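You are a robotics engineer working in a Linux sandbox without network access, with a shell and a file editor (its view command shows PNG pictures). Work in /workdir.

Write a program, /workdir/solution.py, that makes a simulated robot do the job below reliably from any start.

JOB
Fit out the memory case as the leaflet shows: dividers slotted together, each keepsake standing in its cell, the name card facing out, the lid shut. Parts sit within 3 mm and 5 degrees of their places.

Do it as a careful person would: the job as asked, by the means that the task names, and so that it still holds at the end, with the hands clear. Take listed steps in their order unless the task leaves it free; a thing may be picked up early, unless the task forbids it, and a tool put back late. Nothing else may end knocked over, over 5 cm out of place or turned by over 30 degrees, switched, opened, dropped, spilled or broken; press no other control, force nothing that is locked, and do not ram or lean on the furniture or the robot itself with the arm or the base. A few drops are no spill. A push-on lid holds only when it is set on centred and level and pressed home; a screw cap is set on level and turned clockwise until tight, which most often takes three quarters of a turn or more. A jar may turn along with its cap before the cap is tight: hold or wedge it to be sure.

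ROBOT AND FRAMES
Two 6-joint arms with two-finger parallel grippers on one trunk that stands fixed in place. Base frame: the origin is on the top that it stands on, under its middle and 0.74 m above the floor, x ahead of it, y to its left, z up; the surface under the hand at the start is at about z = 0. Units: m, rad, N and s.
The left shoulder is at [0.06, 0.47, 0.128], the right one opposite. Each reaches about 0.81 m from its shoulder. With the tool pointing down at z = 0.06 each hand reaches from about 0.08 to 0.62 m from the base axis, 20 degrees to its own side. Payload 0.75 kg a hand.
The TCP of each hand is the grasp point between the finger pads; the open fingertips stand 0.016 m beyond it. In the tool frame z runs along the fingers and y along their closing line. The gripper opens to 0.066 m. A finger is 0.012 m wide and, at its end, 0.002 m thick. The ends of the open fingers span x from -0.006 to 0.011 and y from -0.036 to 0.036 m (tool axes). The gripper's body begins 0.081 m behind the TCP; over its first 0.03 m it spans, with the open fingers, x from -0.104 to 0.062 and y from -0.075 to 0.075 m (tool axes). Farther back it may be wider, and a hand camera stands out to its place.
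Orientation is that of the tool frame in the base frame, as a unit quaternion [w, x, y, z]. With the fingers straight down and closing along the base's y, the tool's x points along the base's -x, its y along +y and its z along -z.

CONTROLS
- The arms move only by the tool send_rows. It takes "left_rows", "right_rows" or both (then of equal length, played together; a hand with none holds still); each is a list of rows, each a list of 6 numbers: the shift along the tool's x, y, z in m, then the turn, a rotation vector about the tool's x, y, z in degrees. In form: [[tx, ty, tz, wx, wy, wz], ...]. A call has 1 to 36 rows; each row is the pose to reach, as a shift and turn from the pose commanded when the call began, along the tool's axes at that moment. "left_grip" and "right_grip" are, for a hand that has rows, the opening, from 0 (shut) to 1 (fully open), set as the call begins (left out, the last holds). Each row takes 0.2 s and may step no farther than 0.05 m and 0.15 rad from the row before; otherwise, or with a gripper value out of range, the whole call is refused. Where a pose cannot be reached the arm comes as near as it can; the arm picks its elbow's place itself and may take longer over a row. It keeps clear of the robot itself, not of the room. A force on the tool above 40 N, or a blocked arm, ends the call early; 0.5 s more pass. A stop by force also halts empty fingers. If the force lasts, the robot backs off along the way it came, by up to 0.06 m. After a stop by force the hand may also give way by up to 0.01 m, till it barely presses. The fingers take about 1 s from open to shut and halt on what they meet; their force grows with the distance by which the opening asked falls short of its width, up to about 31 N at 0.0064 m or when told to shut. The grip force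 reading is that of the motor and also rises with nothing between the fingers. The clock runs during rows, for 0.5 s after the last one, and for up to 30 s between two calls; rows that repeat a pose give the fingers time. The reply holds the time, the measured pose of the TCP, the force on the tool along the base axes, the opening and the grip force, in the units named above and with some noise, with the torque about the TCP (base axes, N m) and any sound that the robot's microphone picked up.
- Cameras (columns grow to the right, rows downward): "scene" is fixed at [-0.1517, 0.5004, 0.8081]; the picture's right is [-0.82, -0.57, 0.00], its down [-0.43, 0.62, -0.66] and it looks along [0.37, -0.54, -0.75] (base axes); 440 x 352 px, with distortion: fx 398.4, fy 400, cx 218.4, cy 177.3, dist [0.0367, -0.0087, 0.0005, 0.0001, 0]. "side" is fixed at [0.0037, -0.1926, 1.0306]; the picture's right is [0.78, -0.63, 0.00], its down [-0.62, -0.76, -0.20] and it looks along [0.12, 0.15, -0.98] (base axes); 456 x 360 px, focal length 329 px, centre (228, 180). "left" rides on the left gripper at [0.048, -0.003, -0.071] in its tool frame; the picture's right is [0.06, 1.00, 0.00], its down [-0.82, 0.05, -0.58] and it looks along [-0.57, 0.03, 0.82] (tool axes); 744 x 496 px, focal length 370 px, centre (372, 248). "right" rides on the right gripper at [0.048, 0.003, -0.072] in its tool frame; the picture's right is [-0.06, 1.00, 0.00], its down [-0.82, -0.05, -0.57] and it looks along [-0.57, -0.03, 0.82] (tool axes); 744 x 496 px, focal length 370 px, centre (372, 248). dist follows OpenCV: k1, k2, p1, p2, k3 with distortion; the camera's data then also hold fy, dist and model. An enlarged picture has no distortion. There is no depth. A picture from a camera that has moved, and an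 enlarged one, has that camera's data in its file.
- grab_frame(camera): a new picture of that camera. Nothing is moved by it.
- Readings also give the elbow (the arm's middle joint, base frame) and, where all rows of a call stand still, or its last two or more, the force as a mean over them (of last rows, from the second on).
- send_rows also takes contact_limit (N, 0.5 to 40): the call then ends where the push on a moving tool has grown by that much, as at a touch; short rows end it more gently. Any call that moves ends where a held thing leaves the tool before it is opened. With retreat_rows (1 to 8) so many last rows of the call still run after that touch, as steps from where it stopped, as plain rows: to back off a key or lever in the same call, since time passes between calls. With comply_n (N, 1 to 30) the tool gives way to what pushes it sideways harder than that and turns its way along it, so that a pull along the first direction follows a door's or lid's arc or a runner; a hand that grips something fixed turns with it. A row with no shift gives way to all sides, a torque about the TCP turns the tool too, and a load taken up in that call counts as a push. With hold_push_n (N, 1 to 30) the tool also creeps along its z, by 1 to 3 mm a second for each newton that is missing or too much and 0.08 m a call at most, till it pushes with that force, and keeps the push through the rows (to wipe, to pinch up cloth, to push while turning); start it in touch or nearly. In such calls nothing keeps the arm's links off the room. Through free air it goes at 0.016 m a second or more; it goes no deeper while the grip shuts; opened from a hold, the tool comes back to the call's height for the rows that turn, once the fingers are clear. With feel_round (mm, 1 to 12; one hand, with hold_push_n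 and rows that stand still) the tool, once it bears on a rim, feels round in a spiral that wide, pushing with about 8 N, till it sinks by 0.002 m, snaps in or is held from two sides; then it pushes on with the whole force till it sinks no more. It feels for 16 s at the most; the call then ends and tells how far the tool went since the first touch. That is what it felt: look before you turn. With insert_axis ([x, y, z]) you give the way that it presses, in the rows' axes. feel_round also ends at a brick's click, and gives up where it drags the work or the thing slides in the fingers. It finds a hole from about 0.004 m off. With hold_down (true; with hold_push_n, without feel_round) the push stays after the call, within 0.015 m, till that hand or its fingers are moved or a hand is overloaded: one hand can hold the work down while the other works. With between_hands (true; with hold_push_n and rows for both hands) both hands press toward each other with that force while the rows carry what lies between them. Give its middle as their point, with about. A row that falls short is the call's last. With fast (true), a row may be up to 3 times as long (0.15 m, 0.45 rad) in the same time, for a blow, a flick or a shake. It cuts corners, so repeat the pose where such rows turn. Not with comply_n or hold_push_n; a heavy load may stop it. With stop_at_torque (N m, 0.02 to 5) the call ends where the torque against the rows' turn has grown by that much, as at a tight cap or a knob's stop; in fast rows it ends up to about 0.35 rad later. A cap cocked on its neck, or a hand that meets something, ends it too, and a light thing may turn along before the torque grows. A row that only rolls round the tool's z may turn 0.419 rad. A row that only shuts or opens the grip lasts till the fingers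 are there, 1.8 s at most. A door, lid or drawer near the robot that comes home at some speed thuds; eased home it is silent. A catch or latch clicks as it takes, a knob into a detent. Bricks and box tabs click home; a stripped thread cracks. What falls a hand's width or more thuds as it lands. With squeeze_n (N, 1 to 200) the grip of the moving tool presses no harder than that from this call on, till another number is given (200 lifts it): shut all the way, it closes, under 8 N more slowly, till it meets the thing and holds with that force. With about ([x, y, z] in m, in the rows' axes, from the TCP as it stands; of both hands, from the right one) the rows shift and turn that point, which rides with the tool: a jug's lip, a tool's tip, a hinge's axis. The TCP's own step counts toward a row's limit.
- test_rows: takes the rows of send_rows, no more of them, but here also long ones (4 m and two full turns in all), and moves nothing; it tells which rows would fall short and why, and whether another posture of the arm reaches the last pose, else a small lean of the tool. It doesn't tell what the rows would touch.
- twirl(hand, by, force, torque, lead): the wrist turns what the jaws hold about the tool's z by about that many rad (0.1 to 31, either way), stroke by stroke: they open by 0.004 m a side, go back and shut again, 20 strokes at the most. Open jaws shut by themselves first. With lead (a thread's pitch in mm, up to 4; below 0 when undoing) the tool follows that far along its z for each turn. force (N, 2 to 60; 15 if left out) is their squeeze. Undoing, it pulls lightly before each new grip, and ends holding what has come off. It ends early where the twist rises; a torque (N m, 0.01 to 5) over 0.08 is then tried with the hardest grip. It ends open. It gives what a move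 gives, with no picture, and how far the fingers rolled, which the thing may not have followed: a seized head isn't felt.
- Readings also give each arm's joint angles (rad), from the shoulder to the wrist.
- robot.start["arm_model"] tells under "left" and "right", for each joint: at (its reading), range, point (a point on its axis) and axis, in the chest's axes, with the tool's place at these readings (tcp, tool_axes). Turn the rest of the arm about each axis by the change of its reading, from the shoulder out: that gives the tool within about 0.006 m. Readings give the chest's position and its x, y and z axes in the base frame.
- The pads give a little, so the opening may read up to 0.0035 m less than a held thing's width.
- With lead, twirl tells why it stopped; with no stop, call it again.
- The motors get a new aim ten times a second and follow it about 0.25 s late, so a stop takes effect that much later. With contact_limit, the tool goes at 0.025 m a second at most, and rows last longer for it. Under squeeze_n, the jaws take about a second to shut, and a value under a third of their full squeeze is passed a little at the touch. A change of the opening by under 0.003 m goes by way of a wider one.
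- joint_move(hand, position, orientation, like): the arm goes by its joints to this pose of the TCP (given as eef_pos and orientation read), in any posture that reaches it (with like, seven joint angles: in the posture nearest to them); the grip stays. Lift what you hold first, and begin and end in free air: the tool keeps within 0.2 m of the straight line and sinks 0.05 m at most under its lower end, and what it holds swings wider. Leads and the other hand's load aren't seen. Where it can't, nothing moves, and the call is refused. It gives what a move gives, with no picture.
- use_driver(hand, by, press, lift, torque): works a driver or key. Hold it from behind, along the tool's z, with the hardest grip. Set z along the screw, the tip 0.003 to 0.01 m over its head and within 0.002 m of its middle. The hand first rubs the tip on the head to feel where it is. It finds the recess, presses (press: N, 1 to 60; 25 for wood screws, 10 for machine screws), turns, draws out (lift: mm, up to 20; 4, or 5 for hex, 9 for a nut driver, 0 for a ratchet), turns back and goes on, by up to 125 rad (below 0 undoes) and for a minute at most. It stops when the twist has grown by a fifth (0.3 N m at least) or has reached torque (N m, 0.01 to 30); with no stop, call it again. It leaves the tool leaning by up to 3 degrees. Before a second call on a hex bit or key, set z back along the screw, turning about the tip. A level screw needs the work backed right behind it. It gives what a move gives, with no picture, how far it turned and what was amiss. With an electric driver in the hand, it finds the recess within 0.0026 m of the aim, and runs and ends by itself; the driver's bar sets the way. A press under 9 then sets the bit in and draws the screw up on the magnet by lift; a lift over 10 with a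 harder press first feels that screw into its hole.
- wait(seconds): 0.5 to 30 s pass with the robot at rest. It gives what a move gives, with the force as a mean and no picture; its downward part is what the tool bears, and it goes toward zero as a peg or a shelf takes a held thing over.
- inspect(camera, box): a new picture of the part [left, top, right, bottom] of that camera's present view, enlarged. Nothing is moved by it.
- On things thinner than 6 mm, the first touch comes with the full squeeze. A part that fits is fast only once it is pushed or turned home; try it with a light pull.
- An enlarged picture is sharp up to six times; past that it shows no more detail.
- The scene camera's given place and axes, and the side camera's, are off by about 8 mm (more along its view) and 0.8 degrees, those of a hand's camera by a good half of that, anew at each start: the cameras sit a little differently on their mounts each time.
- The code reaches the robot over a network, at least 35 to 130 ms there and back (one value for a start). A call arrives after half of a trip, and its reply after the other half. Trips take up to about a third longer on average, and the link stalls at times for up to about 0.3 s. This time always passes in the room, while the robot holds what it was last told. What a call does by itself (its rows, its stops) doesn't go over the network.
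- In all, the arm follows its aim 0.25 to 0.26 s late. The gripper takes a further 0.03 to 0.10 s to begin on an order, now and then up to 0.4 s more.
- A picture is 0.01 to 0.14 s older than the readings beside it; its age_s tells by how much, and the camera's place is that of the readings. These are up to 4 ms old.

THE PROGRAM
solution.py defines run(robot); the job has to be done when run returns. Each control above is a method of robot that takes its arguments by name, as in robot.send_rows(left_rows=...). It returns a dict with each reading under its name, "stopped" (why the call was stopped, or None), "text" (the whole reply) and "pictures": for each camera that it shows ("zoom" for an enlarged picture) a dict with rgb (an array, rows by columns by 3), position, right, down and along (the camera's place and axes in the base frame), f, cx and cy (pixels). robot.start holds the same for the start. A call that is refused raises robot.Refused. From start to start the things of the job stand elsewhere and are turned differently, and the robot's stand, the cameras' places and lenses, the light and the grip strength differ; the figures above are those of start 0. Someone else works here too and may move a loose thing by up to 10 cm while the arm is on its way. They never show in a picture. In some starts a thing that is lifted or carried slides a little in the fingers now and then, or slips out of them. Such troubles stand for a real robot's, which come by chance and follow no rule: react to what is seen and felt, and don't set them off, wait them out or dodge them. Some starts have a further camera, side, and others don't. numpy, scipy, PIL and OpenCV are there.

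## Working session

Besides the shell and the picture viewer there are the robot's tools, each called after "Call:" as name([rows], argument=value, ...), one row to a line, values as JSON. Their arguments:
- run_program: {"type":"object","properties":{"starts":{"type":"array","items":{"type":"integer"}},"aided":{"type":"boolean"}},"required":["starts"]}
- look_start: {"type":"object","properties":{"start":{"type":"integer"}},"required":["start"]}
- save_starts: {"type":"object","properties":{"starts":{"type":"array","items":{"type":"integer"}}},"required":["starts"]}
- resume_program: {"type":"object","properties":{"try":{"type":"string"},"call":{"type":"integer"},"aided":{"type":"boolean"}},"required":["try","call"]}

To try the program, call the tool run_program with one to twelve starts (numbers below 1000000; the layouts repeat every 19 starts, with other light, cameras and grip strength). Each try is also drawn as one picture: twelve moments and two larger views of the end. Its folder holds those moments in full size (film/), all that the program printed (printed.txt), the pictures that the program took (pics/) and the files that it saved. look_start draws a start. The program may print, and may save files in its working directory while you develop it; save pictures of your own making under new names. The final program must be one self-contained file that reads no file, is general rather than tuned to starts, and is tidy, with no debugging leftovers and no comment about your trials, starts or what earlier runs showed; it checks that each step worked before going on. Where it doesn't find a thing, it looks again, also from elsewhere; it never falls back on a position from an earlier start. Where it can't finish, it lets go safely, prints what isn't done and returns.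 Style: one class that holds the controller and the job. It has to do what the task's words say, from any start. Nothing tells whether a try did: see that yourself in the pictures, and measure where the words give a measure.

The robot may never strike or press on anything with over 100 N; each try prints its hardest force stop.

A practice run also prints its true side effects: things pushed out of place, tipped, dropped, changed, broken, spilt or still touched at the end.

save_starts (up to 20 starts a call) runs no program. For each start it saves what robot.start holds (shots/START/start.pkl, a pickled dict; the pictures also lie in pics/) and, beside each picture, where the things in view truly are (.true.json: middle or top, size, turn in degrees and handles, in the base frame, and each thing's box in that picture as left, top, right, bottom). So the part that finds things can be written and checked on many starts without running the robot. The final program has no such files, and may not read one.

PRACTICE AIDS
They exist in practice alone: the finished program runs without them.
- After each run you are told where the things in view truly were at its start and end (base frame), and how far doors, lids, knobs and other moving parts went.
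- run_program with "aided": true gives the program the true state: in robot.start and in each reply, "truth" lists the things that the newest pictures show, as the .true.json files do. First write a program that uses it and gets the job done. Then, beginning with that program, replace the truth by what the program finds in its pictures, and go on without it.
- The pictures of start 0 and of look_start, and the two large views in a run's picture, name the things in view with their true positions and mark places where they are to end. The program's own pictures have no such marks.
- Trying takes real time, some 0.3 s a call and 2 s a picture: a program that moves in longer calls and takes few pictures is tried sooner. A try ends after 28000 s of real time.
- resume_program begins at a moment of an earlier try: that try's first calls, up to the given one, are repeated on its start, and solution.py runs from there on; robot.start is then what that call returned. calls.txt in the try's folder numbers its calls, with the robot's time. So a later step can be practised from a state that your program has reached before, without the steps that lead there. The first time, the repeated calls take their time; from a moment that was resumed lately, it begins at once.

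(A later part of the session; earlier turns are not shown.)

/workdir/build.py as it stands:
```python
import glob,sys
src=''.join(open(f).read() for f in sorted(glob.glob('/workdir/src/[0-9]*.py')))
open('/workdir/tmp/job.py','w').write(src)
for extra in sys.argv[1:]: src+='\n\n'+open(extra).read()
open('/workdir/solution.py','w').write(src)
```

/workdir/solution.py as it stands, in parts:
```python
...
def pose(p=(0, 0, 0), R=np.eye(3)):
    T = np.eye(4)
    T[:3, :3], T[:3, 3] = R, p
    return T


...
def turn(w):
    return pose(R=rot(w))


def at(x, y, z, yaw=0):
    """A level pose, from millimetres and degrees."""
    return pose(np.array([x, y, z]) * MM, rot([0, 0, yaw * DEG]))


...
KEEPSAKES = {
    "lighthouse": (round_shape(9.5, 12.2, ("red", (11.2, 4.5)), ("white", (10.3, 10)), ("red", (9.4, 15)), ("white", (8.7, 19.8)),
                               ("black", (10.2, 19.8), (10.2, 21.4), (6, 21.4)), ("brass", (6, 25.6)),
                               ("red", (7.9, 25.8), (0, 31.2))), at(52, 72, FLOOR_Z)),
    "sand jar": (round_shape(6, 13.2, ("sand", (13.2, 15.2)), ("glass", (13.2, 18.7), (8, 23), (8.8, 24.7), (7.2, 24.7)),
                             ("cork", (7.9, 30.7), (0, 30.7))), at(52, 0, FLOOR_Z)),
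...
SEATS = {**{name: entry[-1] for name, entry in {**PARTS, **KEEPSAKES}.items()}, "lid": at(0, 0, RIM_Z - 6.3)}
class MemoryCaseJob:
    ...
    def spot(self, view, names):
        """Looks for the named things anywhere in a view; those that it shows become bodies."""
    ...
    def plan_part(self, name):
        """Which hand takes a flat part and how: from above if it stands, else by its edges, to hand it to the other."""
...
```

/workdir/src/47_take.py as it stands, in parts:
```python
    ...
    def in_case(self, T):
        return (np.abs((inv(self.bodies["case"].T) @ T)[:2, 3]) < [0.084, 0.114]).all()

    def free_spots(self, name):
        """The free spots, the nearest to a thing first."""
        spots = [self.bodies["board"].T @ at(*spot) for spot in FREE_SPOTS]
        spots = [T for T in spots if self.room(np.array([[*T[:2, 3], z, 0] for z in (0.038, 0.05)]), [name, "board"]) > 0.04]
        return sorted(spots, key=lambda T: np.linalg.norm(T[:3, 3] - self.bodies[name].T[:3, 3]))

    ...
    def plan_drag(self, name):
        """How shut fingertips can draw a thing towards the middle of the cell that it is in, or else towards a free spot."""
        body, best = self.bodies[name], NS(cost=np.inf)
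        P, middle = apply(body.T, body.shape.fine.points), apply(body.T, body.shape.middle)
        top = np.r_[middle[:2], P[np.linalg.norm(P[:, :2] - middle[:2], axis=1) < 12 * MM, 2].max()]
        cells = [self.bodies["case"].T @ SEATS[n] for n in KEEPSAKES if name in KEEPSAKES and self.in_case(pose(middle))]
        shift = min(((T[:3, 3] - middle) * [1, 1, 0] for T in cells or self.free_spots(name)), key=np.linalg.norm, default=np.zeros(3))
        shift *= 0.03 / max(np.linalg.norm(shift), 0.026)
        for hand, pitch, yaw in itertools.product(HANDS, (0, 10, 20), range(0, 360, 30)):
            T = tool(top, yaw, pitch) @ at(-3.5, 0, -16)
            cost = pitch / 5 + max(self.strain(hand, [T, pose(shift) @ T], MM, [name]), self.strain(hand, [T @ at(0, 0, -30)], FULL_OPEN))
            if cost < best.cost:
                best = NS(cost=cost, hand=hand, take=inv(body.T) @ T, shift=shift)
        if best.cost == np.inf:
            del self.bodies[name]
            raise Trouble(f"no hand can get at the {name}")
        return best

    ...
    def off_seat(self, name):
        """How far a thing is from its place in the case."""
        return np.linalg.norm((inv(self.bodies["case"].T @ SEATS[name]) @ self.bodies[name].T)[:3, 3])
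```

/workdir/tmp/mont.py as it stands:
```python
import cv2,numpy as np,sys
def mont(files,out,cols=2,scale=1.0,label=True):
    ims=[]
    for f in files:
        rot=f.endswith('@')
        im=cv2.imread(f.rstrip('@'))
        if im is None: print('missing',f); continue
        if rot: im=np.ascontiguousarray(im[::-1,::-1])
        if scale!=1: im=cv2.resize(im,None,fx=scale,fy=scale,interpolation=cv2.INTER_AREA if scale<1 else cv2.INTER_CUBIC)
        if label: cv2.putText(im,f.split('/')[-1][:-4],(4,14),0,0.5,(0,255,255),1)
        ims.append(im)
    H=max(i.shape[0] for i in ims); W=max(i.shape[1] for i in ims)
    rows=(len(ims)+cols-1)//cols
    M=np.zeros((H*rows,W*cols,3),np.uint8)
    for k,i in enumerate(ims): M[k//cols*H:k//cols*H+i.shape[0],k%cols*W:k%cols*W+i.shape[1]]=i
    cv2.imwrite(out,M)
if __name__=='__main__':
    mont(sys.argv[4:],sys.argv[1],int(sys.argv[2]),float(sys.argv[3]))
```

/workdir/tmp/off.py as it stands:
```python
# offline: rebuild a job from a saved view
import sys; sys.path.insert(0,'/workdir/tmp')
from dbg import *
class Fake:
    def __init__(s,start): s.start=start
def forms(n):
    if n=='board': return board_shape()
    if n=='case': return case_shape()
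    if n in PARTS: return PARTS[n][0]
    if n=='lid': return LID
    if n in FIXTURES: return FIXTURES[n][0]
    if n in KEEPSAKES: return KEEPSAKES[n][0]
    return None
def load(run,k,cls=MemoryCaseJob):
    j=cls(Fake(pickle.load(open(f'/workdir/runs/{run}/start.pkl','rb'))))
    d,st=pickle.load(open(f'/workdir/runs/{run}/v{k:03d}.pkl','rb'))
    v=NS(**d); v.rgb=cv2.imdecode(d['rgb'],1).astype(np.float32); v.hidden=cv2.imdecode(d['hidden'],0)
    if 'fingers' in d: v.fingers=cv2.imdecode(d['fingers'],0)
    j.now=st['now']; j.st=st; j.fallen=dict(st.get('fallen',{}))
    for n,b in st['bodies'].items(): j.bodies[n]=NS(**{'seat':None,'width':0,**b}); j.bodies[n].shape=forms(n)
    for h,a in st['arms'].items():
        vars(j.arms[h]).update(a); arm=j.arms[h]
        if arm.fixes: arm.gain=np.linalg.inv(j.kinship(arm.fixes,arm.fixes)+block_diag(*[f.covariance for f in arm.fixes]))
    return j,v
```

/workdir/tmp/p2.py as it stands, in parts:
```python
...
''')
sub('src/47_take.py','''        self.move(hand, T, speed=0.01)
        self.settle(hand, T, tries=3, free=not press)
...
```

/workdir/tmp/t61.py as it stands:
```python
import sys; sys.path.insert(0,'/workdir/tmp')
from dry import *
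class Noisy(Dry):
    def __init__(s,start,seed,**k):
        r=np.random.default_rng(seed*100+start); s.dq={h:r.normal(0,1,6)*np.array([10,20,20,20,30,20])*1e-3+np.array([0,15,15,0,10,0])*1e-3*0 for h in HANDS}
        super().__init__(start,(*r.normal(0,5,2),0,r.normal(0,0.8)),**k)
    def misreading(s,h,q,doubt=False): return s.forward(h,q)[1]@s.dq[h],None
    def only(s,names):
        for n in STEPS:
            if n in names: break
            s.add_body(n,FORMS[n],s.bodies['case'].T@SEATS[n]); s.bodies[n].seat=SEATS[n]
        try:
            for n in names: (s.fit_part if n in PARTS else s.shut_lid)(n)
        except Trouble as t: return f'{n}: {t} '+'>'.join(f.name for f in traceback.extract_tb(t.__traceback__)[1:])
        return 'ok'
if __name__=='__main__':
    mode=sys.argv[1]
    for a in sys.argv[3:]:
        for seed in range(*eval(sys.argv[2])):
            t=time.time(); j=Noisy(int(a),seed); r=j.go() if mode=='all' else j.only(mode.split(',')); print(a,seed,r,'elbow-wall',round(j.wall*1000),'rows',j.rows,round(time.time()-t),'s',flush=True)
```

```bash
cd /workdir; export OMP_NUM_THREADS=1 OPENBLAS_NUM_THREADS=1; python3 - <<'E'
def sub(f,a,b):
    p='src/'+f; s=open(p).read(); assert s.count(a)==1,(f,a,s.count(a)); open(p,'w').write(s.replace(a,b))
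sub('47_take.py','''        cells = [self.bodies["case"].T @ SEATS[n] for n in KEEPSAKES if name in KEEPSAKES and self.in_case(pose(middle))]
        shift = min(((T[:3, 3] - middle) * [1, 1, 0] for T in cells or self.free_spots(name)), key=np.linalg.norm, default=np.zeros(3))
''','''        seats = [self.bodies["case"].T @ SEATS[n] for n in (KEEPSAKES if name in KEEPSAKES else [name]) if self.in_case(pose(middle))]
        shift = min(((T[:3, 3] - middle) * [1, 1, 0] for T in seats or self.free_spots(name)), key=np.linalg.norm, default=np.zeros(3))
''')
sub('47_take.py','"""How shut fingertips can draw a thing towards the middle of the cell that it is in, or else towards a free spot."""','"""How shut fingertips can draw a thing in the case towards the middle of its cell or its place, any other towards a free spot."""')
E
python3 build.py; cd tmp; cat > t67.py <<'E'
from off import *
j,v=load('033_start105',43)
n='near long divider'; print(j.bodies[n].T.round(3), j.off_seat(n)); p=j.plan_drag(n); print(p.hand,p.cost,p.shift)
j.bodies[n].T=pose(0.8*p.shift)@j.bodies[n].T; q=j.plan_part(n); print(q and (q.hand,q.pinch))
E
timeout 100 python3 t67.py; timeout 100 python3 t61.py all 5,6 0 18; cd ..; python3 -m pyflakes solution.py 2>&1 | head; cp solution.py tmp/final_v3.py; diff tmp/final_v2.py solution.py | grep -c '^[<>]'; awk 'length>150' solution.py | wc -l
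```

```text
[[ 1.    -0.002 -0.     0.234]
 [ 0.002  1.     0.    -0.02 ]
 [ 0.    -0.     1.     0.026]
 [ 0.     0.     0.     1.   ]] 0.0
right 0.18128084967677316 [0. 0. 0.]
('left', None)
0 5 ok elbow-wall 119 rows 490 9 s
18 5 ok elbow-wall 120 rows 503 8 s
python3.13: No module named pyflakes
56
0
```

```bash
cd /workdir/tmp; export OMP_NUM_THREADS=1 OPENBLAS_NUM_THREADS=1; cat > t67.py <<'E'
from off import *
j,v=load('033_start105',43)
n='near long divider'; j.bodies[n].T=j.bodies['case'].T@at(-57,0,13)@turn([0,-np.pi/2,0]); print(j.plan_part(n)); p=j.plan_drag(n); print(p.hand,p.cost,p.shift)
j.bodies[n].T=pose(0.8*p.shift)@j.bodies[n].T; q=j.plan_part(n); print(q and (q.hand,q.pinch))
E
timeout 100 python3 t67.py; cd ..; cmp solution.py tmp/final_v3.py && tail -5 solution.py
```

```text
None
left 0.32271070325464984 [0.03 0.   0.  ]
('left', np.float64(0.03))
            print(f"The hands are not parked: {trouble}.")


def run(robot):
    MemoryCaseJob(robot).run()
```

Call:
run_program(starts=[112,113,114,115,116,117,118,119,120,121,122,123])

```text
start 112: the program ran to its end; ended at 762 s after 495 calls; force stops 0; side effects: none; picture: runs/034_start112/film.png
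truly, at the start (base frame, m): long divider middle [0.185, 0.245, 0.021], turned -90.0 degrees; short divider middle [0.185, -0.245, 0.021], turned -90.0 degrees; long divider middle [0.232, 0.245, 0.021], turned -90.0 degrees; short divider middle [0.232, -0.245, 0.021], turned -90.0 degrees; model lighthouse middle [0.438, -0.044, 0.022], turned 82.0 degrees; little sand jar middle [-0.01, -0.212, 0.016], turned -55.0 degrees; sea urchin shell middle [0.381, 0.169, 0.017], turned -45.0 degrees; pocket compass middle [0.251, -0.353, 0.013], turned -8.0 degrees; beach pebble middle [0.433, -0.272, 0.016], turned 88.0 degrees; model buoy middle [0.378, -0.404, 0.017], turned 42.0 degrees; kite string reel middle [0.387, -0.087, 0.019], turned 147.0 degrees; larch cone middle [0.414, 0.005, 0.022], turned -123.0 degrees; green-topped film tub middle [0.031, 0.12, 0.015], turned -139.0 degrees; glazed lid middle [0.386, 0.321, 0.021], turned 9.0 degrees; seaside name card middle [0.285, -0.21, 0.022], turned -90.0 degrees; memory case middle [0.262, -0.015, 0.028], turned -90.0 degrees
truly, at the end (base frame, m): long divider middle [0.238, -0.014, 0.026], turned -90.0 degrees; short divider middle [0.264, -0.05, 0.026], turned -179.0 degrees; long divider middle [0.29, -0.014, 0.026], turned -90.0 degrees; short divider middle [0.264, 0.022, 0.026], turned 180.0 degrees; model lighthouse middle [0.317, 0.057, 0.027], turned 22.0 degrees; little sand jar middle [0.316, -0.013, 0.027], turned -160.0 degrees; sea urchin shell middle [0.316, -0.087, 0.022], turned -1.0 degrees; pocket compass middle [0.264, 0.058, 0.018], turned -43.0 degrees; beach pebble middle [0.264, -0.014, 0.021], turned 73.0 degrees; model buoy middle [0.265, -0.086, 0.026], turned 29.0 degrees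; kite string reel middle [0.212, 0.058, 0.024], turned 117.0 degrees; larch cone middle [0.212, -0.014, 0.027], turned 177.0 degrees; green-topped film tub middle [0.212, -0.086, 0.026], turned -64.0 degrees; glazed lid middle [0.265, -0.016, 0.059], turned 90.0 degrees; seaside name card middle [0.179, -0.014, 0.028], turned -90.0 degrees; folded cream baby top middle [0.402, 0.736, 0.034], turned -89.0 degrees
Mishap: the name card does not sit in its place.

start 113: the program ran to its end; ended at 707 s after 462 calls; force stops 0; side effects: none; picture: runs/034_start113/film.png
truly, at the start (base frame, m): long divider middle [0.135, 0.245, 0.021], turned -90.0 degrees; short divider middle [0.135, -0.245, 0.021], turned -90.0 degrees; long divider middle [0.182, 0.245, 0.021], turned -90.0 degrees; short divider middle [0.182, -0.245, 0.021], turned -90.0 degrees; model lighthouse middle [0.089, 0.011, 0.019], turned 39.0 degrees; little sand jar middle [0.481, -0.291, 0.016], turned -20.0 degrees; sea urchin shell middle [0.359, -0.052, 0.017], turned 22.0 degrees; pocket compass middle [0.31, -0.171, 0.013], turned -147.0 degrees; beach pebble middle [0.335, -0.265, 0.016], turned -60.0 degrees; model buoy middle [0.384, -0.109, 0.021], turned -154.0 degrees; kite string reel middle [0.415, -0.381, 0.016], turned 14.0 degrees; larch cone middle [0.043, -0.194, 0.016], turned 129.0 degrees; green-topped film tub middle [0.37, 0.076, 0.021], turned 44.0 degrees; glazed lid middle [0.308, 0.25, 0.021], turned -90.0 degrees; seaside name card middle [0.235, -0.21, 0.022], turned -90.0 degrees; memory case middle [0.212, -0.015, 0.028], turned -90.0 degrees
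truly, at the end (base frame, m): long divider middle [0.189, -0.015, 0.026], turned -90.0 degrees; short divider middle [0.215, -0.051, 0.026], turned -180.0 degrees; long divider middle [0.241, -0.015, 0.026], turned -90.0 degrees; short divider middle [0.214, 0.021, 0.026], turned -180.0 degrees; model lighthouse middle [0.267, 0.055, 0.027], turned -7.0 degrees; little sand jar middle [0.266, -0.016, 0.027], turned 24.0 degrees; sea urchin shell middle [0.268, -0.087, 0.022], turned -37.0 degrees; pocket compass middle [0.215, 0.056, 0.018], turned 138.0 degrees; beach pebble middle [0.216, -0.016, 0.021], turned -90.0 degrees; model buoy middle [0.216, -0.087, 0.026], turned 161.0 degrees; kite string reel middle [0.163, 0.057, 0.024], turned 15.0 degrees; larch cone middle [0.163, -0.016, 0.027], turned 39.0 degrees; green-topped film tub middle [0.162, -0.088, 0.026], turned 104.0 degrees; glazed lid middle [0.216, -0.016, 0.059], turned -90.0 degrees; seaside name card middle [0.129, -0.014, 0.028], turned -90.0 degrees; green twine spool middle [0.565, 0.54, 0.025], turned 90.0 degrees

start 114: the program ran to its end; ended at 714 s after 461 calls; force stops 0; side effects: none; picture: runs/034_start114/film.png
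truly, at the start (base frame, m): long divider middle [0.185, 0.245, 0.021], turned -90.0 degrees; short divider middle [0.185, -0.245, 0.021], turned -90.0 degrees; long divider middle [0.232, 0.245, 0.021], turned -90.0 degrees; short divider middle [0.232, -0.245, 0.021], turned -90.0 degrees; model lighthouse middle [0.137, -0.149, 0.018], turned 13.0 degrees; little sand jar middle [0.265, -0.319, 0.022], turned 72.0 degrees; sea urchin shell middle [0.402, 0.091, 0.017], turned -29.0 degrees; pocket compass middle [0.384, -0.34, 0.013], turned 33.0 degrees; beach pebble middle [0.138, 0.045, 0.012], turned 6.0 degrees; model buoy middle [0.163, -0.35, 0.021], turned 86.0 degrees; kite string reel middle [0.324, -0.279, 0.019], turned 2.0 degrees; larch cone middle [0.238, -0.383, 0.022], turned -100.0 degrees; green-topped film tub middle [0.064, 0.143, 0.015], turned -105.0 degrees; glazed lid middle [0.358, 0.25, 0.021], turned -90.0 degrees; seaside name card middle [0.285, -0.21, 0.022], turned -90.0 degrees; memory case middle [0.262, -0.015, 0.028], turned -90.0 degrees
truly, at the end (base frame, m): long divider middle [0.238, -0.015, 0.026], turned -90.0 degrees; short divider middle [0.264, -0.051, 0.026], turned 180.0 degrees; long divider middle [0.29, -0.015, 0.026], turned -90.0 degrees; short divider middle [0.264, 0.021, 0.026], turned 180.0 degrees; model lighthouse middle [0.316, 0.057, 0.027], turned -47.0 degrees; little sand jar middle [0.316, -0.016, 0.027], turned 43.0 degrees; sea urchin shell middle [0.317, -0.087, 0.022], turned -1.0 degrees; pocket compass middle [0.265, 0.055, 0.018], turned 18.0 degrees; beach pebble middle [0.262, -0.016, 0.021], turned -39.0 degrees; model buoy middle [0.265, -0.088, 0.026], turned 11.0 degrees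; kite string reel middle [0.212, 0.056, 0.024], turned -28.0 degrees; larch cone middle [0.212, -0.016, 0.027], turned -116.0 degrees; green-topped film tub middle [0.213, -0.087, 0.026], turned -15.0 degrees; glazed lid middle [0.265, -0.015, 0.059], turned -90.0 degrees; seaside name card middle [0.179, -0.015, 0.028], turned -89.0 degrees; folded cream baby top middle [0.403, 0.736, 0.034], turned -89.0 degrees

start 115: the program ran to its end; ended at 696 s after 475 calls; force stops 0; side effects: none; picture: runs/034_start115/film.png
truly, at the start (base frame, m): long divider middle [0.185, 0.245, 0.021], turned -90.0 degrees; short divider middle [0.185, -0.245, 0.021], turned -90.0 degrees; long divider middle [0.232, 0.245, 0.021], turned -90.0 degrees; short divider middle [0.232, -0.245, 0.021], turned -90.0 degrees; model lighthouse middle [0.287, -0.309, 0.022], turned -104.0 degrees; little sand jar middle [0.045, -0.159, 0.016], turned 151.0 degrees; sea urchin shell middle [0.339, -0.173, 0.017], turned 20.0 degrees; pocket compass middle [0.439, -0.18, 0.013], turned -63.0 degrees; beach pebble middle [0.412, -0.056, 0.016], turned -110.0 degrees; model buoy middle [0.448, -0.247, 0.021], turned -68.0 degrees; kite string reel middle [0.341, -0.245, 0.019], turned 14.0 degrees; larch cone middle [0.421, -0.342, 0.022], turned -21.0 degrees; green-topped film tub middle [0.09, 0.063, 0.015], turned -133.0 degrees; glazed lid middle [0.358, 0.25, 0.021], turned -90.0 degrees; seaside name card middle [0.285, -0.21, 0.022], turned -90.0 degrees; memory case middle [0.262, -0.015, 0.028], turned -90.0 degrees
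truly, at the end (base frame, m): long divider middle [0.239, -0.014, 0.026], turned -90.0 degrees; short divider middle [0.265, -0.05, 0.026], turned -180.0 degrees; long divider middle [0.291, -0.015, 0.026], turned -90.0 degrees; short divider middle [0.265, 0.021, 0.026], turned 179.0 degrees; model lighthouse middle [0.317, 0.058, 0.027], turned -134.0 degrees; little sand jar middle [0.317, -0.013, 0.027], turned 62.0 degrees; sea urchin shell middle [0.317, -0.086, 0.022], turned -40.0 degrees; pocket compass middle [0.265, 0.057, 0.018], turned -108.0 degrees; beach pebble middle [0.265, -0.015, 0.021], turned -155.0 degrees; model buoy middle [0.266, -0.086, 0.026], turned -128.0 degrees; kite string reel middle [0.213, 0.057, 0.024], turned -31.0 degrees; larch cone middle [0.213, -0.014, 0.027], turned -36.0 degrees; green-topped film tub middle [0.213, -0.086, 0.026], turned 152.0 degrees; glazed lid middle [0.266, -0.014, 0.059], turned -90.0 degrees; seaside name card middle [0.18, -0.015, 0.028], turned -90.0 degrees; cream keepsake tray middle [0.402, 0.74, 0.013], turned -90.0 degrees

start 116: the program ran to its end; ended at 904 s after 558 calls; force stops 0; side effects: none; picture: runs/034_start116/film.png
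truly, at the start (base frame, m): long divider middle [0.235, 0.245, 0.021], turned -90.0 degrees; short divider middle [0.235, -0.245, 0.021], turned -90.0 degrees; long divider middle [0.282, 0.245, 0.021], turned -90.0 degrees; short divider middle [0.282, -0.245, 0.021], turned -90.0 degrees; model lighthouse middle [0.191, -0.27, 0.019], turned 134.0 degrees; little sand jar middle [0.597, -0.3, 0.016], turned 28.0 degrees; sea urchin shell middle [0.434, 0.089, 0.017], turned 77.0 degrees; pocket compass middle [0.43, -0.246, 0.013], turned -149.0 degrees; beach pebble middle [0.162, 0.005, 0.01], turned -119.0 degrees; model buoy middle [0.346, -0.286, 0.021], turned 89.0 degrees; kite string reel middle [0.318, -0.343, 0.019], turned -117.0 degrees; larch cone middle [0.499, 0.075, 0.022], turned -73.0 degrees; green-topped film tub middle [0.485, -0.084, 0.021], turned -43.0 degrees; glazed lid middle [0.408, 0.25, 0.021], turned -90.0 degrees; seaside name card middle [0.335, -0.21, 0.022], turned -90.0 degrees; memory case middle [0.312, -0.015, 0.028], turned -90.0 degrees
truly, at the end (base frame, m): long divider middle [0.288, -0.016, 0.026], turned -90.0 degrees; short divider middle [0.314, -0.052, 0.026], turned -179.0 degrees; long divider middle [0.34, -0.015, 0.026], turned -90.0 degrees; short divider middle [0.314, 0.02, 0.026], turned -180.0 degrees; model lighthouse middle [0.367, 0.057, 0.027], turned -72.0 degrees; little sand jar middle [0.366, -0.018, 0.027], turned 59.0 degrees; sea urchin shell middle [0.368, -0.089, 0.022], turned -90.0 degrees; pocket compass middle [0.314, 0.055, 0.018], turned 1.0 degrees; beach pebble middle [0.314, -0.017, 0.021], turned 167.0 degrees; model buoy middle [0.315, -0.087, 0.026], turned 59.0 degrees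; kite string reel middle [0.262, 0.055, 0.024], turned -147.0 degrees; larch cone middle [0.261, -0.016, 0.027], turned -27.0 degrees; green-topped film tub middle [0.262, -0.089, 0.026], turned 2.0 degrees; glazed lid middle [0.315, -0.016, 0.059], turned -90.0 degrees; seaside name card middle [0.228, -0.015, 0.028], turned -90.0 degrees; folded cream baby top middle [0.452, 0.736, 0.034], turned -89.0 degrees

start 117: the program ran to its end; ended at 695 s after 476 calls; force stops 0; side effects: none; picture: runs/034_start117/film.png
truly, at the start (base frame, m): long divider middle [0.235, 0.195, 0.021], turned -90.0 degrees; short divider middle [0.235, -0.295, 0.021], turned -90.0 degrees; long divider middle [0.282, 0.195, 0.021], turned -90.0 degrees; short divider middle [0.282, -0.295, 0.021], turned -90.0 degrees; model lighthouse middle [0.341, -0.319, 0.022], turned 112.0 degrees; little sand jar middle [0.456, -0.427, 0.022], turned 152.0 degrees; sea urchin shell middle [0.462, 0.03, 0.017], turned 170.0 degrees; pocket compass middle [0.36, -0.446, 0.011], turned -102.0 degrees; beach pebble middle [0.159, -0.119, 0.01], turned 55.0 degrees; model buoy middle [0.462, -0.362, 0.021], turned 21.0 degrees; kite string reel middle [0.435, -0.153, 0.019], turned -119.0 degrees; larch cone middle [0.541, -0.357, 0.016], turned -167.0 degrees; green-topped film tub middle [0.439, -0.03, 0.021], turned -161.0 degrees; glazed lid middle [0.408, 0.2, 0.021], turned -90.0 degrees; seaside name card middle [0.335, -0.26, 0.022], turned -90.0 degrees; memory case middle [0.312, -0.065, 0.028], turned -90.0 degrees
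truly, at the end (base frame, m): long divider middle [0.29, -0.063, 0.026], turned -90.0 degrees; short divider middle [0.316, -0.1, 0.026], turned 180.0 degrees; long divider middle [0.342, -0.064, 0.026], turned -90.0 degrees; short divider middle [0.316, -0.028, 0.026], turned 180.0 degrees; model lighthouse middle [0.367, 0.009, 0.027], turned 67.0 degrees; little sand jar middle [0.368, -0.063, 0.027], turned 153.0 degrees; sea urchin shell middle [0.367, -0.135, 0.022], turned 125.0 degrees; pocket compass middle [0.316, 0.006, 0.018], turned -100.0 degrees; beach pebble middle [0.314, -0.065, 0.021], turned -20.0 degrees; model buoy middle [0.315, -0.135, 0.026], turned 6.0 degrees; kite string reel middle [0.264, 0.008, 0.024], turned -135.0 degrees; larch cone middle [0.263, -0.064, 0.027], turned 178.0 degrees; green-topped film tub middle [0.263, -0.135, 0.026], turned 46.0 degrees; glazed lid middle [0.316, -0.064, 0.059], turned -90.0 degrees; seaside name card middle [0.23, -0.064, 0.028], turned -90.0 degrees; folded cream baby top middle [0.453, 0.686, 0.034], turned -89.0 degrees

start 118: the program ran to its end; ended at 730 s after 474 calls; force stops 0; side effects: none; picture: runs/034_start118/film.png
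truly, at the start (base frame, m): long divider middle [0.185, 0.245, 0.021], turned -90.0 degrees; short divider middle [0.185, -0.245, 0.021], turned -90.0 degrees; long divider middle [0.232, 0.245, 0.021], turned -90.0 degrees; short divider middle [0.232, -0.245, 0.021], turned -90.0 degrees; model lighthouse middle [0.32, -0.162, 0.022], turned 38.0 degrees; little sand jar middle [0.406, -0.045, 0.022], turned -112.0 degrees; sea urchin shell middle [0.112, -0.017, 0.011], turned -4.0 degrees; pocket compass middle [0.464, -0.289, 0.01], turned -77.0 degrees; beach pebble middle [0.429, -0.11, 0.016], turned 12.0 degrees; model buoy middle [0.334, -0.229, 0.021], turned -129.0 degrees; kite string reel middle [0.101, -0.157, 0.013], turned 154.0 degrees; larch cone middle [0.335, -0.387, 0.022], turned 111.0 degrees; green-topped film tub middle [0.112, 0.123, 0.015], turned -64.0 degrees; glazed lid middle [0.358, 0.25, 0.021], turned -90.0 degrees; seaside name card middle [0.285, -0.21, 0.022], turned -90.0 degrees; memory case middle [0.262, -0.015, 0.028], turned -90.0 degrees
truly, at the end (base frame, m): long divider middle [0.239, -0.015, 0.026], turned -90.0 degrees; short divider middle [0.265, -0.051, 0.026], turned -180.0 degrees; long divider middle [0.291, -0.015, 0.026], turned -90.0 degrees; short divider middle [0.265, 0.021, 0.026], turned -180.0 degrees; model lighthouse middle [0.318, 0.057, 0.027], turned -36.0 degrees; little sand jar middle [0.317, -0.015, 0.027], turned -156.0 degrees; sea urchin shell middle [0.318, -0.086, 0.022], turned -140.0 degrees; pocket compass middle [0.265, 0.055, 0.018], turned -91.0 degrees; beach pebble middle [0.266, -0.015, 0.021], turned -33.0 degrees; model buoy middle [0.265, -0.087, 0.026], turned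 -173.0 degrees; kite string reel middle [0.212, 0.057, 0.024], turned 81.0 degrees; larch cone middle [0.212, -0.015, 0.027], turned 96.0 degrees; green-topped film tub middle [0.213, -0.087, 0.026], turned 9.0 degrees; glazed lid middle [0.266, -0.016, 0.059], turned -90.0 degrees; seaside name card middle [0.18, -0.015, 0.028], turned -90.0 degrees; pink twine spool middle [0.625, -0.55, 0.025], turned 90.0 degrees

start 119: the program ran to its end; ended at 764 s after 510 calls; force stops 0; side effects: none; picture: runs/034_start119/film.png
truly, at the start (base frame, m): long divider middle [0.185, 0.245, 0.021], turned -90.0 degrees; short divider middle [0.185, -0.245, 0.021], turned -90.0 degrees; long divider middle [0.232, 0.245, 0.021], turned -90.0 degrees; short divider middle [0.232, -0.245, 0.021], turned -90.0 degrees; model lighthouse middle [0.242, -0.366, 0.022], turned 104.0 degrees; little sand jar middle [0.436, -0.074, 0.022], turned -114.0 degrees; sea urchin shell middle [0.322, -0.178, 0.017], turned -22.0 degrees; pocket compass middle [0.037, -0.162, 0.007], turned -136.0 degrees; beach pebble middle [0.396, -0.379, 0.016], turned 9.0 degrees; model buoy middle [0.406, -0.438, 0.015], turned 43.0 degrees; kite string reel middle [0.137, -0.105, 0.016], turned 171.0 degrees; larch cone middle [0.103, -0.171, 0.016], turned 60.0 degrees; green-topped film tub middle [0.284, -0.305, 0.021], turned 168.0 degrees; glazed lid middle [0.358, 0.25, 0.021], turned -90.0 degrees; seaside name card middle [0.285, -0.21, 0.022], turned -90.0 degrees; green twine spool middle [0.615, 0.54, 0.025], turned 90.0 degrees
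truly, at the end (base frame, m): long divider middle [0.24, -0.015, 0.026], turned -90.0 degrees; short divider middle [0.266, -0.051, 0.026], turned -180.0 degrees; long divider middle [0.292, -0.015, 0.026], turned -90.0 degrees; short divider middle [0.266, 0.021, 0.026], turned 180.0 degrees; model lighthouse middle [0.318, 0.056, 0.027], turned 74.0 degrees; little sand jar middle [0.318, -0.015, 0.027], turned -159.0 degrees; sea urchin shell middle [0.318, -0.088, 0.022], turned -67.0 degrees; pocket compass middle [0.265, 0.056, 0.018], turned 134.0 degrees; beach pebble middle [0.265, -0.017, 0.021], turned -6.0 degrees; model buoy middle [0.266, -0.088, 0.026], turned 43.0 degrees; kite string reel middle [0.213, 0.056, 0.024], turned 96.0 degrees; larch cone middle [0.215, -0.016, 0.027], turned -14.0 degrees; green-topped film tub middle [0.213, -0.088, 0.026], turned 137.0 degrees; glazed lid middle [0.267, -0.015, 0.059], turned -90.0 degrees; seaside name card middle [0.18, -0.016, 0.028], turned -90.0 degrees; green twine spool middle [0.615, 0.54, 0.025], turned 90.0 degrees

start 120: the program ran to its end; ended at 729 s after 489 calls; force stops 0; side effects: none; picture: runs/034_start120/film.png
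truly, at the start (base frame, m): long divider middle [0.185, 0.245, 0.021], turned -90.0 degrees; short divider middle [0.185, -0.245, 0.021], turned -90.0 degrees; long divider middle [0.232, 0.245, 0.021], turned -90.0 degrees; short divider middle [0.232, -0.245, 0.021], turned -90.0 degrees; model lighthouse middle [0.458, -0.087, 0.02], turned 98.0 degrees; little sand jar middle [0.105, -0.289, 0.016], turned 155.0 degrees; sea urchin shell middle [0.323, -0.198, 0.017], turned 173.0 degrees; pocket compass middle [0.457, -0.254, 0.011], turned -86.0 degrees; beach pebble middle [0.138, -0.21, 0.012], turned -131.0 degrees; model buoy middle [0.399, -0.353, 0.021], turned -122.0 degrees; kite string reel middle [0.226, -0.365, 0.019], turned -35.0 degrees; larch cone middle [0.505, -0.355, 0.016], turned -170.0 degrees; green-topped film tub middle [0.342, 0.176, 0.021], turned -14.0 degrees; glazed lid middle [0.42, 0.329, 0.02], turned -14.0 degrees; seaside name card middle [0.285, -0.21, 0.022], turned -90.0 degrees; memory case middle [0.262, -0.015, 0.028], turned -90.0 degrees
truly, at the end (base frame, m): long divider middle [0.238, -0.015, 0.026], turned -90.0 degrees; short divider middle [0.264, -0.05, 0.026], turned -180.0 degrees; long divider middle [0.29, -0.015, 0.026], turned -90.0 degrees; short divider middle [0.264, 0.021, 0.026], turned -180.0 degrees; model lighthouse middle [0.316, 0.059, 0.027], turned 160.0 degrees; little sand jar middle [0.316, -0.015, 0.027], turned 111.0 degrees; sea urchin shell middle [0.317, -0.085, 0.022], turned 143.0 degrees; pocket compass middle [0.263, 0.057, 0.018], turned -40.0 degrees; beach pebble middle [0.263, -0.015, 0.021], turned -178.0 degrees; model buoy middle [0.265, -0.087, 0.026], turned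 -136.0 degrees; kite string reel middle [0.212, 0.056, 0.024], turned -65.0 degrees; larch cone middle [0.213, -0.015, 0.027], turned 175.0 degrees; green-topped film tub middle [0.212, -0.086, 0.026], turned 31.0 degrees; glazed lid middle [0.265, -0.014, 0.059], turned -90.0 degrees; seaside name card middle [0.179, -0.013, 0.028], turned -90.0 degrees; folded cream baby top middle [0.402, 0.736, 0.034], turned -89.0 degrees

start 121: the program ran to its end; ended at 805 s after 498 calls; force stops 0; side effects: none; picture: runs/034_start121/film.png
truly, at the start (base frame, m): long divider middle [0.185, 0.245, 0.021], turned -90.0 degrees; short divider middle [0.185, -0.245, 0.021], turned -90.0 degrees; long divider middle [0.232, 0.245, 0.021], turned -90.0 degrees; short divider middle [0.232, -0.245, 0.021], turned -90.0 degrees; model lighthouse middle [0.386, -0.43, 0.016], turned 8.0 degrees; little sand jar middle [0.112, -0.116, 0.016], turned 43.0 degrees; sea urchin shell middle [0.449, -0.218, 0.017], turned -69.0 degrees; pocket compass middle [0.231, -0.361, 0.013], turned -173.0 degrees; beach pebble middle [0.412, -0.056, 0.016], turned -110.0 degrees; model buoy middle [0.394, -0.251, 0.021], turned 164.0 degrees; kite string reel middle [0.534, -0.284, 0.013], turned 58.0 degrees; larch cone middle [0.449, -0.281, 0.022], turned 77.0 degrees; green-topped film tub middle [0.412, 0.012, 0.021], turned 50.0 degrees; glazed lid middle [0.358, 0.25, 0.021], turned -90.0 degrees; seaside name card middle [0.285, -0.21, 0.022], turned -90.0 degrees; memory case middle [0.262, -0.015, 0.028], turned -90.0 degrees
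truly, at the end (base frame, m): long divider middle [0.239, -0.014, 0.026], turned -90.0 degrees; short divider middle [0.265, -0.05, 0.026], turned 180.0 degrees; long divider middle [0.291, -0.014, 0.026], turned -90.0 degrees; short divider middle [0.265, 0.022, 0.026], turned 180.0 degrees; model lighthouse middle [0.318, 0.059, 0.027], turned -172.0 degrees; little sand jar middle [0.316, -0.013, 0.027], turned -32.0 degrees; sea urchin shell middle [0.317, -0.086, 0.022], turned 154.0 degrees; pocket compass middle [0.265, 0.057, 0.018], turned 157.0 degrees; beach pebble middle [0.264, -0.014, 0.021], turned -155.0 degrees; model buoy middle [0.266, -0.087, 0.026], turned 133.0 degrees; kite string reel middle [0.213, 0.058, 0.024], turned 117.0 degrees; larch cone middle [0.214, -0.014, 0.027], turned 62.0 degrees; green-topped film tub middle [0.213, -0.086, 0.026], turned 49.0 degrees; glazed lid middle [0.266, -0.014, 0.059], turned -90.0 degrees; seaside name card middle [0.18, -0.015, 0.028], turned -90.0 degrees; cream keepsake tray middle [0.402, 0.74, 0.013], turned -90.0 degrees
Mishap: the shell is not between the fingers.

start 122: the program ran to its end; ended at 815 s after 505 calls; force stops 0; side effects: none; picture: runs/034_start122/film.png
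truly, at the start (base frame, m): long divider middle [0.185, 0.245, 0.021], turned -90.0 degrees; short divider middle [0.185, -0.245, 0.021], turned -90.0 degrees; long divider middle [0.232, 0.245, 0.021], turned -90.0 degrees; short divider middle [0.232, -0.245, 0.021], turned -90.0 degrees; model lighthouse middle [0.142, -0.292, 0.019], turned -172.0 degrees; little sand jar middle [0.503, -0.321, 0.016], turned 9.0 degrees; sea urchin shell middle [0.388, 0.07, 0.017], turned 16.0 degrees; pocket compass middle [0.275, -0.354, 0.013], turned 98.0 degrees; beach pebble middle [0.119, 0.053, 0.01], turned 15.0 degrees; model buoy middle [0.391, -0.186, 0.021], turned 88.0 degrees; kite string reel middle [0.41, -0.246, 0.019], turned 14.0 degrees; larch cone middle [0.406, -0.373, 0.022], turned 125.0 degrees; green-topped film tub middle [0.438, -0.038, 0.021], turned 0.0 degrees; glazed lid middle [0.358, 0.25, 0.021], turned -90.0 degrees; seaside name card middle [0.285, -0.21, 0.022], turned -90.0 degrees; memory case middle [0.262, -0.015, 0.028], turned -90.0 degrees
truly, at the end (base frame, m): long divider middle [0.239, -0.014, 0.026], turned -90.0 degrees; short divider middle [0.264, -0.05, 0.026], turned 179.0 degrees; long divider middle [0.291, -0.014, 0.026], turned -90.0 degrees; short divider middle [0.265, 0.022, 0.026], turned 180.0 degrees; model lighthouse middle [0.317, 0.057, 0.027], turned 15.0 degrees; little sand jar middle [0.318, -0.015, 0.027], turned -7.0 degrees; sea urchin shell middle [0.317, -0.087, 0.022], turned 14.0 degrees; pocket compass middle [0.264, 0.057, 0.018], turned 68.0 degrees; beach pebble middle [0.266, -0.015, 0.021], turned -29.0 degrees; model buoy middle [0.264, -0.087, 0.026], turned 44.0 degrees; kite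 string reel middle [0.213, 0.059, 0.024], turned -12.0 degrees; larch cone middle [0.212, -0.015, 0.027], turned 109.0 degrees; green-topped film tub middle [0.212, -0.085, 0.026], turned -100.0 degrees; glazed lid middle [0.266, -0.015, 0.059], turned -90.0 degrees; seaside name card middle [0.18, -0.013, 0.028], turned -90.0 degrees; folded cream baby top middle [0.403, 0.736, 0.034], turned -89.0 degrees
Mishap: the lighthouse slipped out of the fingers.

start 123: the program ran to its end; ended at 705 s after 446 calls; force stops 0; side effects: none; picture: runs/034_start123/film.png
truly, at the start (base frame, m): long divider middle [0.185, 0.245, 0.021], turned -90.0 degrees; short divider middle [0.185, -0.245, 0.021], turned -90.0 degrees; long divider middle [0.232, 0.245, 0.021], turned -90.0 degrees; short divider middle [0.232, -0.245, 0.021], turned -90.0 degrees; model lighthouse middle [0.109, -0.157, 0.016], turned 142.0 degrees; little sand jar middle [0.426, -0.36, 0.022], turned 108.0 degrees; sea urchin shell middle [0.436, 0.085, 0.017], turned 58.0 degrees; pocket compass middle [0.252, -0.388, 0.013], turned 153.0 degrees; beach pebble middle [0.408, -0.278, 0.016], turned -43.0 degrees; model buoy middle [0.357, -0.171, 0.021], turned 18.0 degrees; kite string reel middle [0.417, -0.03, 0.019], turned 68.0 degrees; larch cone middle [0.102, -0.032, 0.016], turned 165.0 degrees; green-topped film tub middle [0.116, 0.096, 0.015], turned -68.0 degrees; glazed lid middle [0.37, 0.348, 0.021], turned 96.0 degrees; seaside name card middle [0.285, -0.21, 0.022], turned -90.0 degrees; memory case middle [0.262, -0.015, 0.028], turned -90.0 degrees
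truly, at the end (base frame, m): long divider middle [0.239, -0.014, 0.026], turned -90.0 degrees; short divider middle [0.264, -0.05, 0.026], turned -179.0 degrees; long divider middle [0.29, -0.014, 0.026], turned -90.0 degrees; short divider middle [0.264, 0.022, 0.026], turned -180.0 degrees; model lighthouse middle [0.316, 0.057, 0.027], turned 66.0 degrees; little sand jar middle [0.317, -0.015, 0.027], turned 98.0 degrees; sea urchin shell middle [0.317, -0.086, 0.022], turned 105.0 degrees; pocket compass middle [0.265, 0.058, 0.018], turned 119.0 degrees; beach pebble middle [0.264, -0.015, 0.021], turned -74.0 degrees; model buoy middle [0.265, -0.086, 0.026], turned -43.0 degrees; kite string reel middle [0.214, 0.057, 0.024], turned 24.0 degrees; larch cone middle [0.213, -0.014, 0.027], turned -135.0 degrees; green-topped film tub middle [0.213, -0.086, 0.026], turned -158.0 degrees; glazed lid middle [0.266, -0.015, 0.059], turned 90.0 degrees; seaside name card middle [0.18, -0.014, 0.028], turned -90.0 degrees; pink twine spool middle [0.625, -0.55, 0.025], turned 90.0 degrees
```

```bash
cd /workdir; cmp solution.py tmp/final_v3.py && echo same; python3 - <<'E'
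import numpy as np
# long near, short right, long far, short left, 9 keepsakes, lid, card  (x,y in mm)
D={112:[(238,-14),(264,-50),(290,-14),(264,22),(317,57),(316,-13),(316,-87),(264,58),(264,-14),(265,-86),(212,58),(212,-14),(212,-86),(265,-16),(179,-14)],
113:[(189,-15),(215,-51),(241,-15),(214,21),(267,55),(266,-16),(268,-87),(215,56),(216,-16),(216,-87),(163,57),(163,-16),(162,-88),(216,-16),(129,-14)],
114:[(238,-15),(264,-51),(290,-15),(264,21),(316,57),(316,-16),(317,-87),(265,55),(262,-16),(265,-88),(212,56),(212,-16),(213,-87),(265,-15),(179,-15)],
115:[(239,-14),(265,-50),(291,-15),(265,21),(317,58),(317,-13),(317,-86),(265,57),(265,-15),(266,-86),(213,57),(213,-14),(213,-86),(266,-14),(180,-15)],
116:[(288,-16),(314,-52),(340,-15),(314,20),(367,57),(366,-18),(368,-89),(314,55),(314,-17),(315,-87),(262,55),(261,-16),(262,-89),(315,-16),(228,-15)],
117:[(290,-63),(316,-100),(342,-64),(316,-28),(367,9),(368,-63),(367,-135),(316,6),(314,-65),(315,-135),(264,8),(263,-64),(263,-135),(316,-64),(230,-64)],
118:[(239,-15),(265,-51),(291,-15),(265,21),(318,57),(317,-15),(318,-86),(265,55),(266,-15),(265,-87),(212,57),(212,-15),(213,-87),(266,-16),(180,-15)],
119:[(240,-15),(266,-51),(292,-15),(266,21),(318,56),(318,-15),(318,-88),(265,56),(265,-17),(266,-88),(213,56),(215,-16),(213,-88),(267,-15),(180,-16)],
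120:[(238,-15),(264,-50),(290,-15),(264,21),(316,59),(316,-15),(317,-85),(263,57),(263,-15),(265,-87),(212,56),(213,-15),(212,-86),(265,-14),(179,-13)],
121:[(239,-14),(265,-50),(291,-14),(265,22),(318,59),(316,-13),(317,-86),(265,57),(264,-14),(266,-87),(213,58),(214,-14),(213,-86),(266,-14),(180,-15)],
122:[(239,-14),(264,-50),(291,-14),(265,22),(317,57),(318,-15),(317,-87),(264,57),(266,-15),(264,-87),(213,59),(212,-15),(212,-85),(266,-15),(180,-13)],
123:[(239,-14),(264,-50),(290,-14),(264,22),(316,57),(317,-15),(317,-86),(265,58),(264,-15),(265,-86),(214,57),(213,-14),(213,-86),(266,-15),(180,-14)]}
S=np.array([(-26,0),(0,-36),(26,0),(0,36)]+[(x,y) for x in (52,0,-52) for y in (72,0,-72)]+[(0,0),(-85.7,0)])
N='ln sr lf sl light jar shell compass pebble buoy reel cone tub lid card'.split(); A=[]
for k,v in D.items():
    e=np.array(v)-S; e=e-e[:4].mean(0); n=np.linalg.norm(e,axis=1); A.append(e); print(k,N[n.argmax()],n.max().round(1))
A=np.array(A)
for i,n in enumerate(N): print(n,A[:,i].mean(0).round(1),A[:,i].std(0).round(1))
E
python3 tmp/mont.py tmp/m1.png 3 1 $(for s in 112 121 122; do ls runs/034_start$s/film/* | tail -1; done) $(for s in 112 121 122; do ls runs/034_start$s/pics/*zoom.png | tail -1 | sed 's/$/@/'; done); ls runs/034_start112/film
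```

```text
same
112 lid 2.2
113 light 2.0
114 compass 2.2
115 jar 1.5
116 shell 2.4
117 pebble 2.4
118 compass 2.0
119 pebble 2.2
120 shell 2.0
121 light 1.4
122 jar 1.6
123 reel 2.0
ln [0.1 0.1] [0.2 0.3]
sr [-0.1  0.1] [0.2 0.3]
lf [ 0. -0.] [0.1 0.3]
sl [-0.1 -0.1] [0.2 0.2]
light [ 0.3 -0.1] [0.6 1.1]
jar [ 0.  -0.2] [0.6 1.1]
shell [ 0.5 -0. ] [0.8 0.9]
compass [-0.1 -1. ] [0.6 0.7]
pebble [-0.3 -0.8] [1.1 0.6]
buoy [ 0.5 -0.2] [0.7 0.6]
reel [ 0.  -0.4] [0.7 0.7]
cone [ 0.  -0.4] [0.8 0.5]
tub [-0.1 -0. ] [0.6 0.7]
lid [ 1.  -0.4] [0.4 0.7]
card [0.5 0.1] [0.5 0.8]
00_0s.png
01_40s.png
02_82s.png
03_108s.png
04_139s.png
05_176s.png
06_249s.png
07_312s.png
08_387s.png
09_491s.png
10_676s.png
11_762s.png
```

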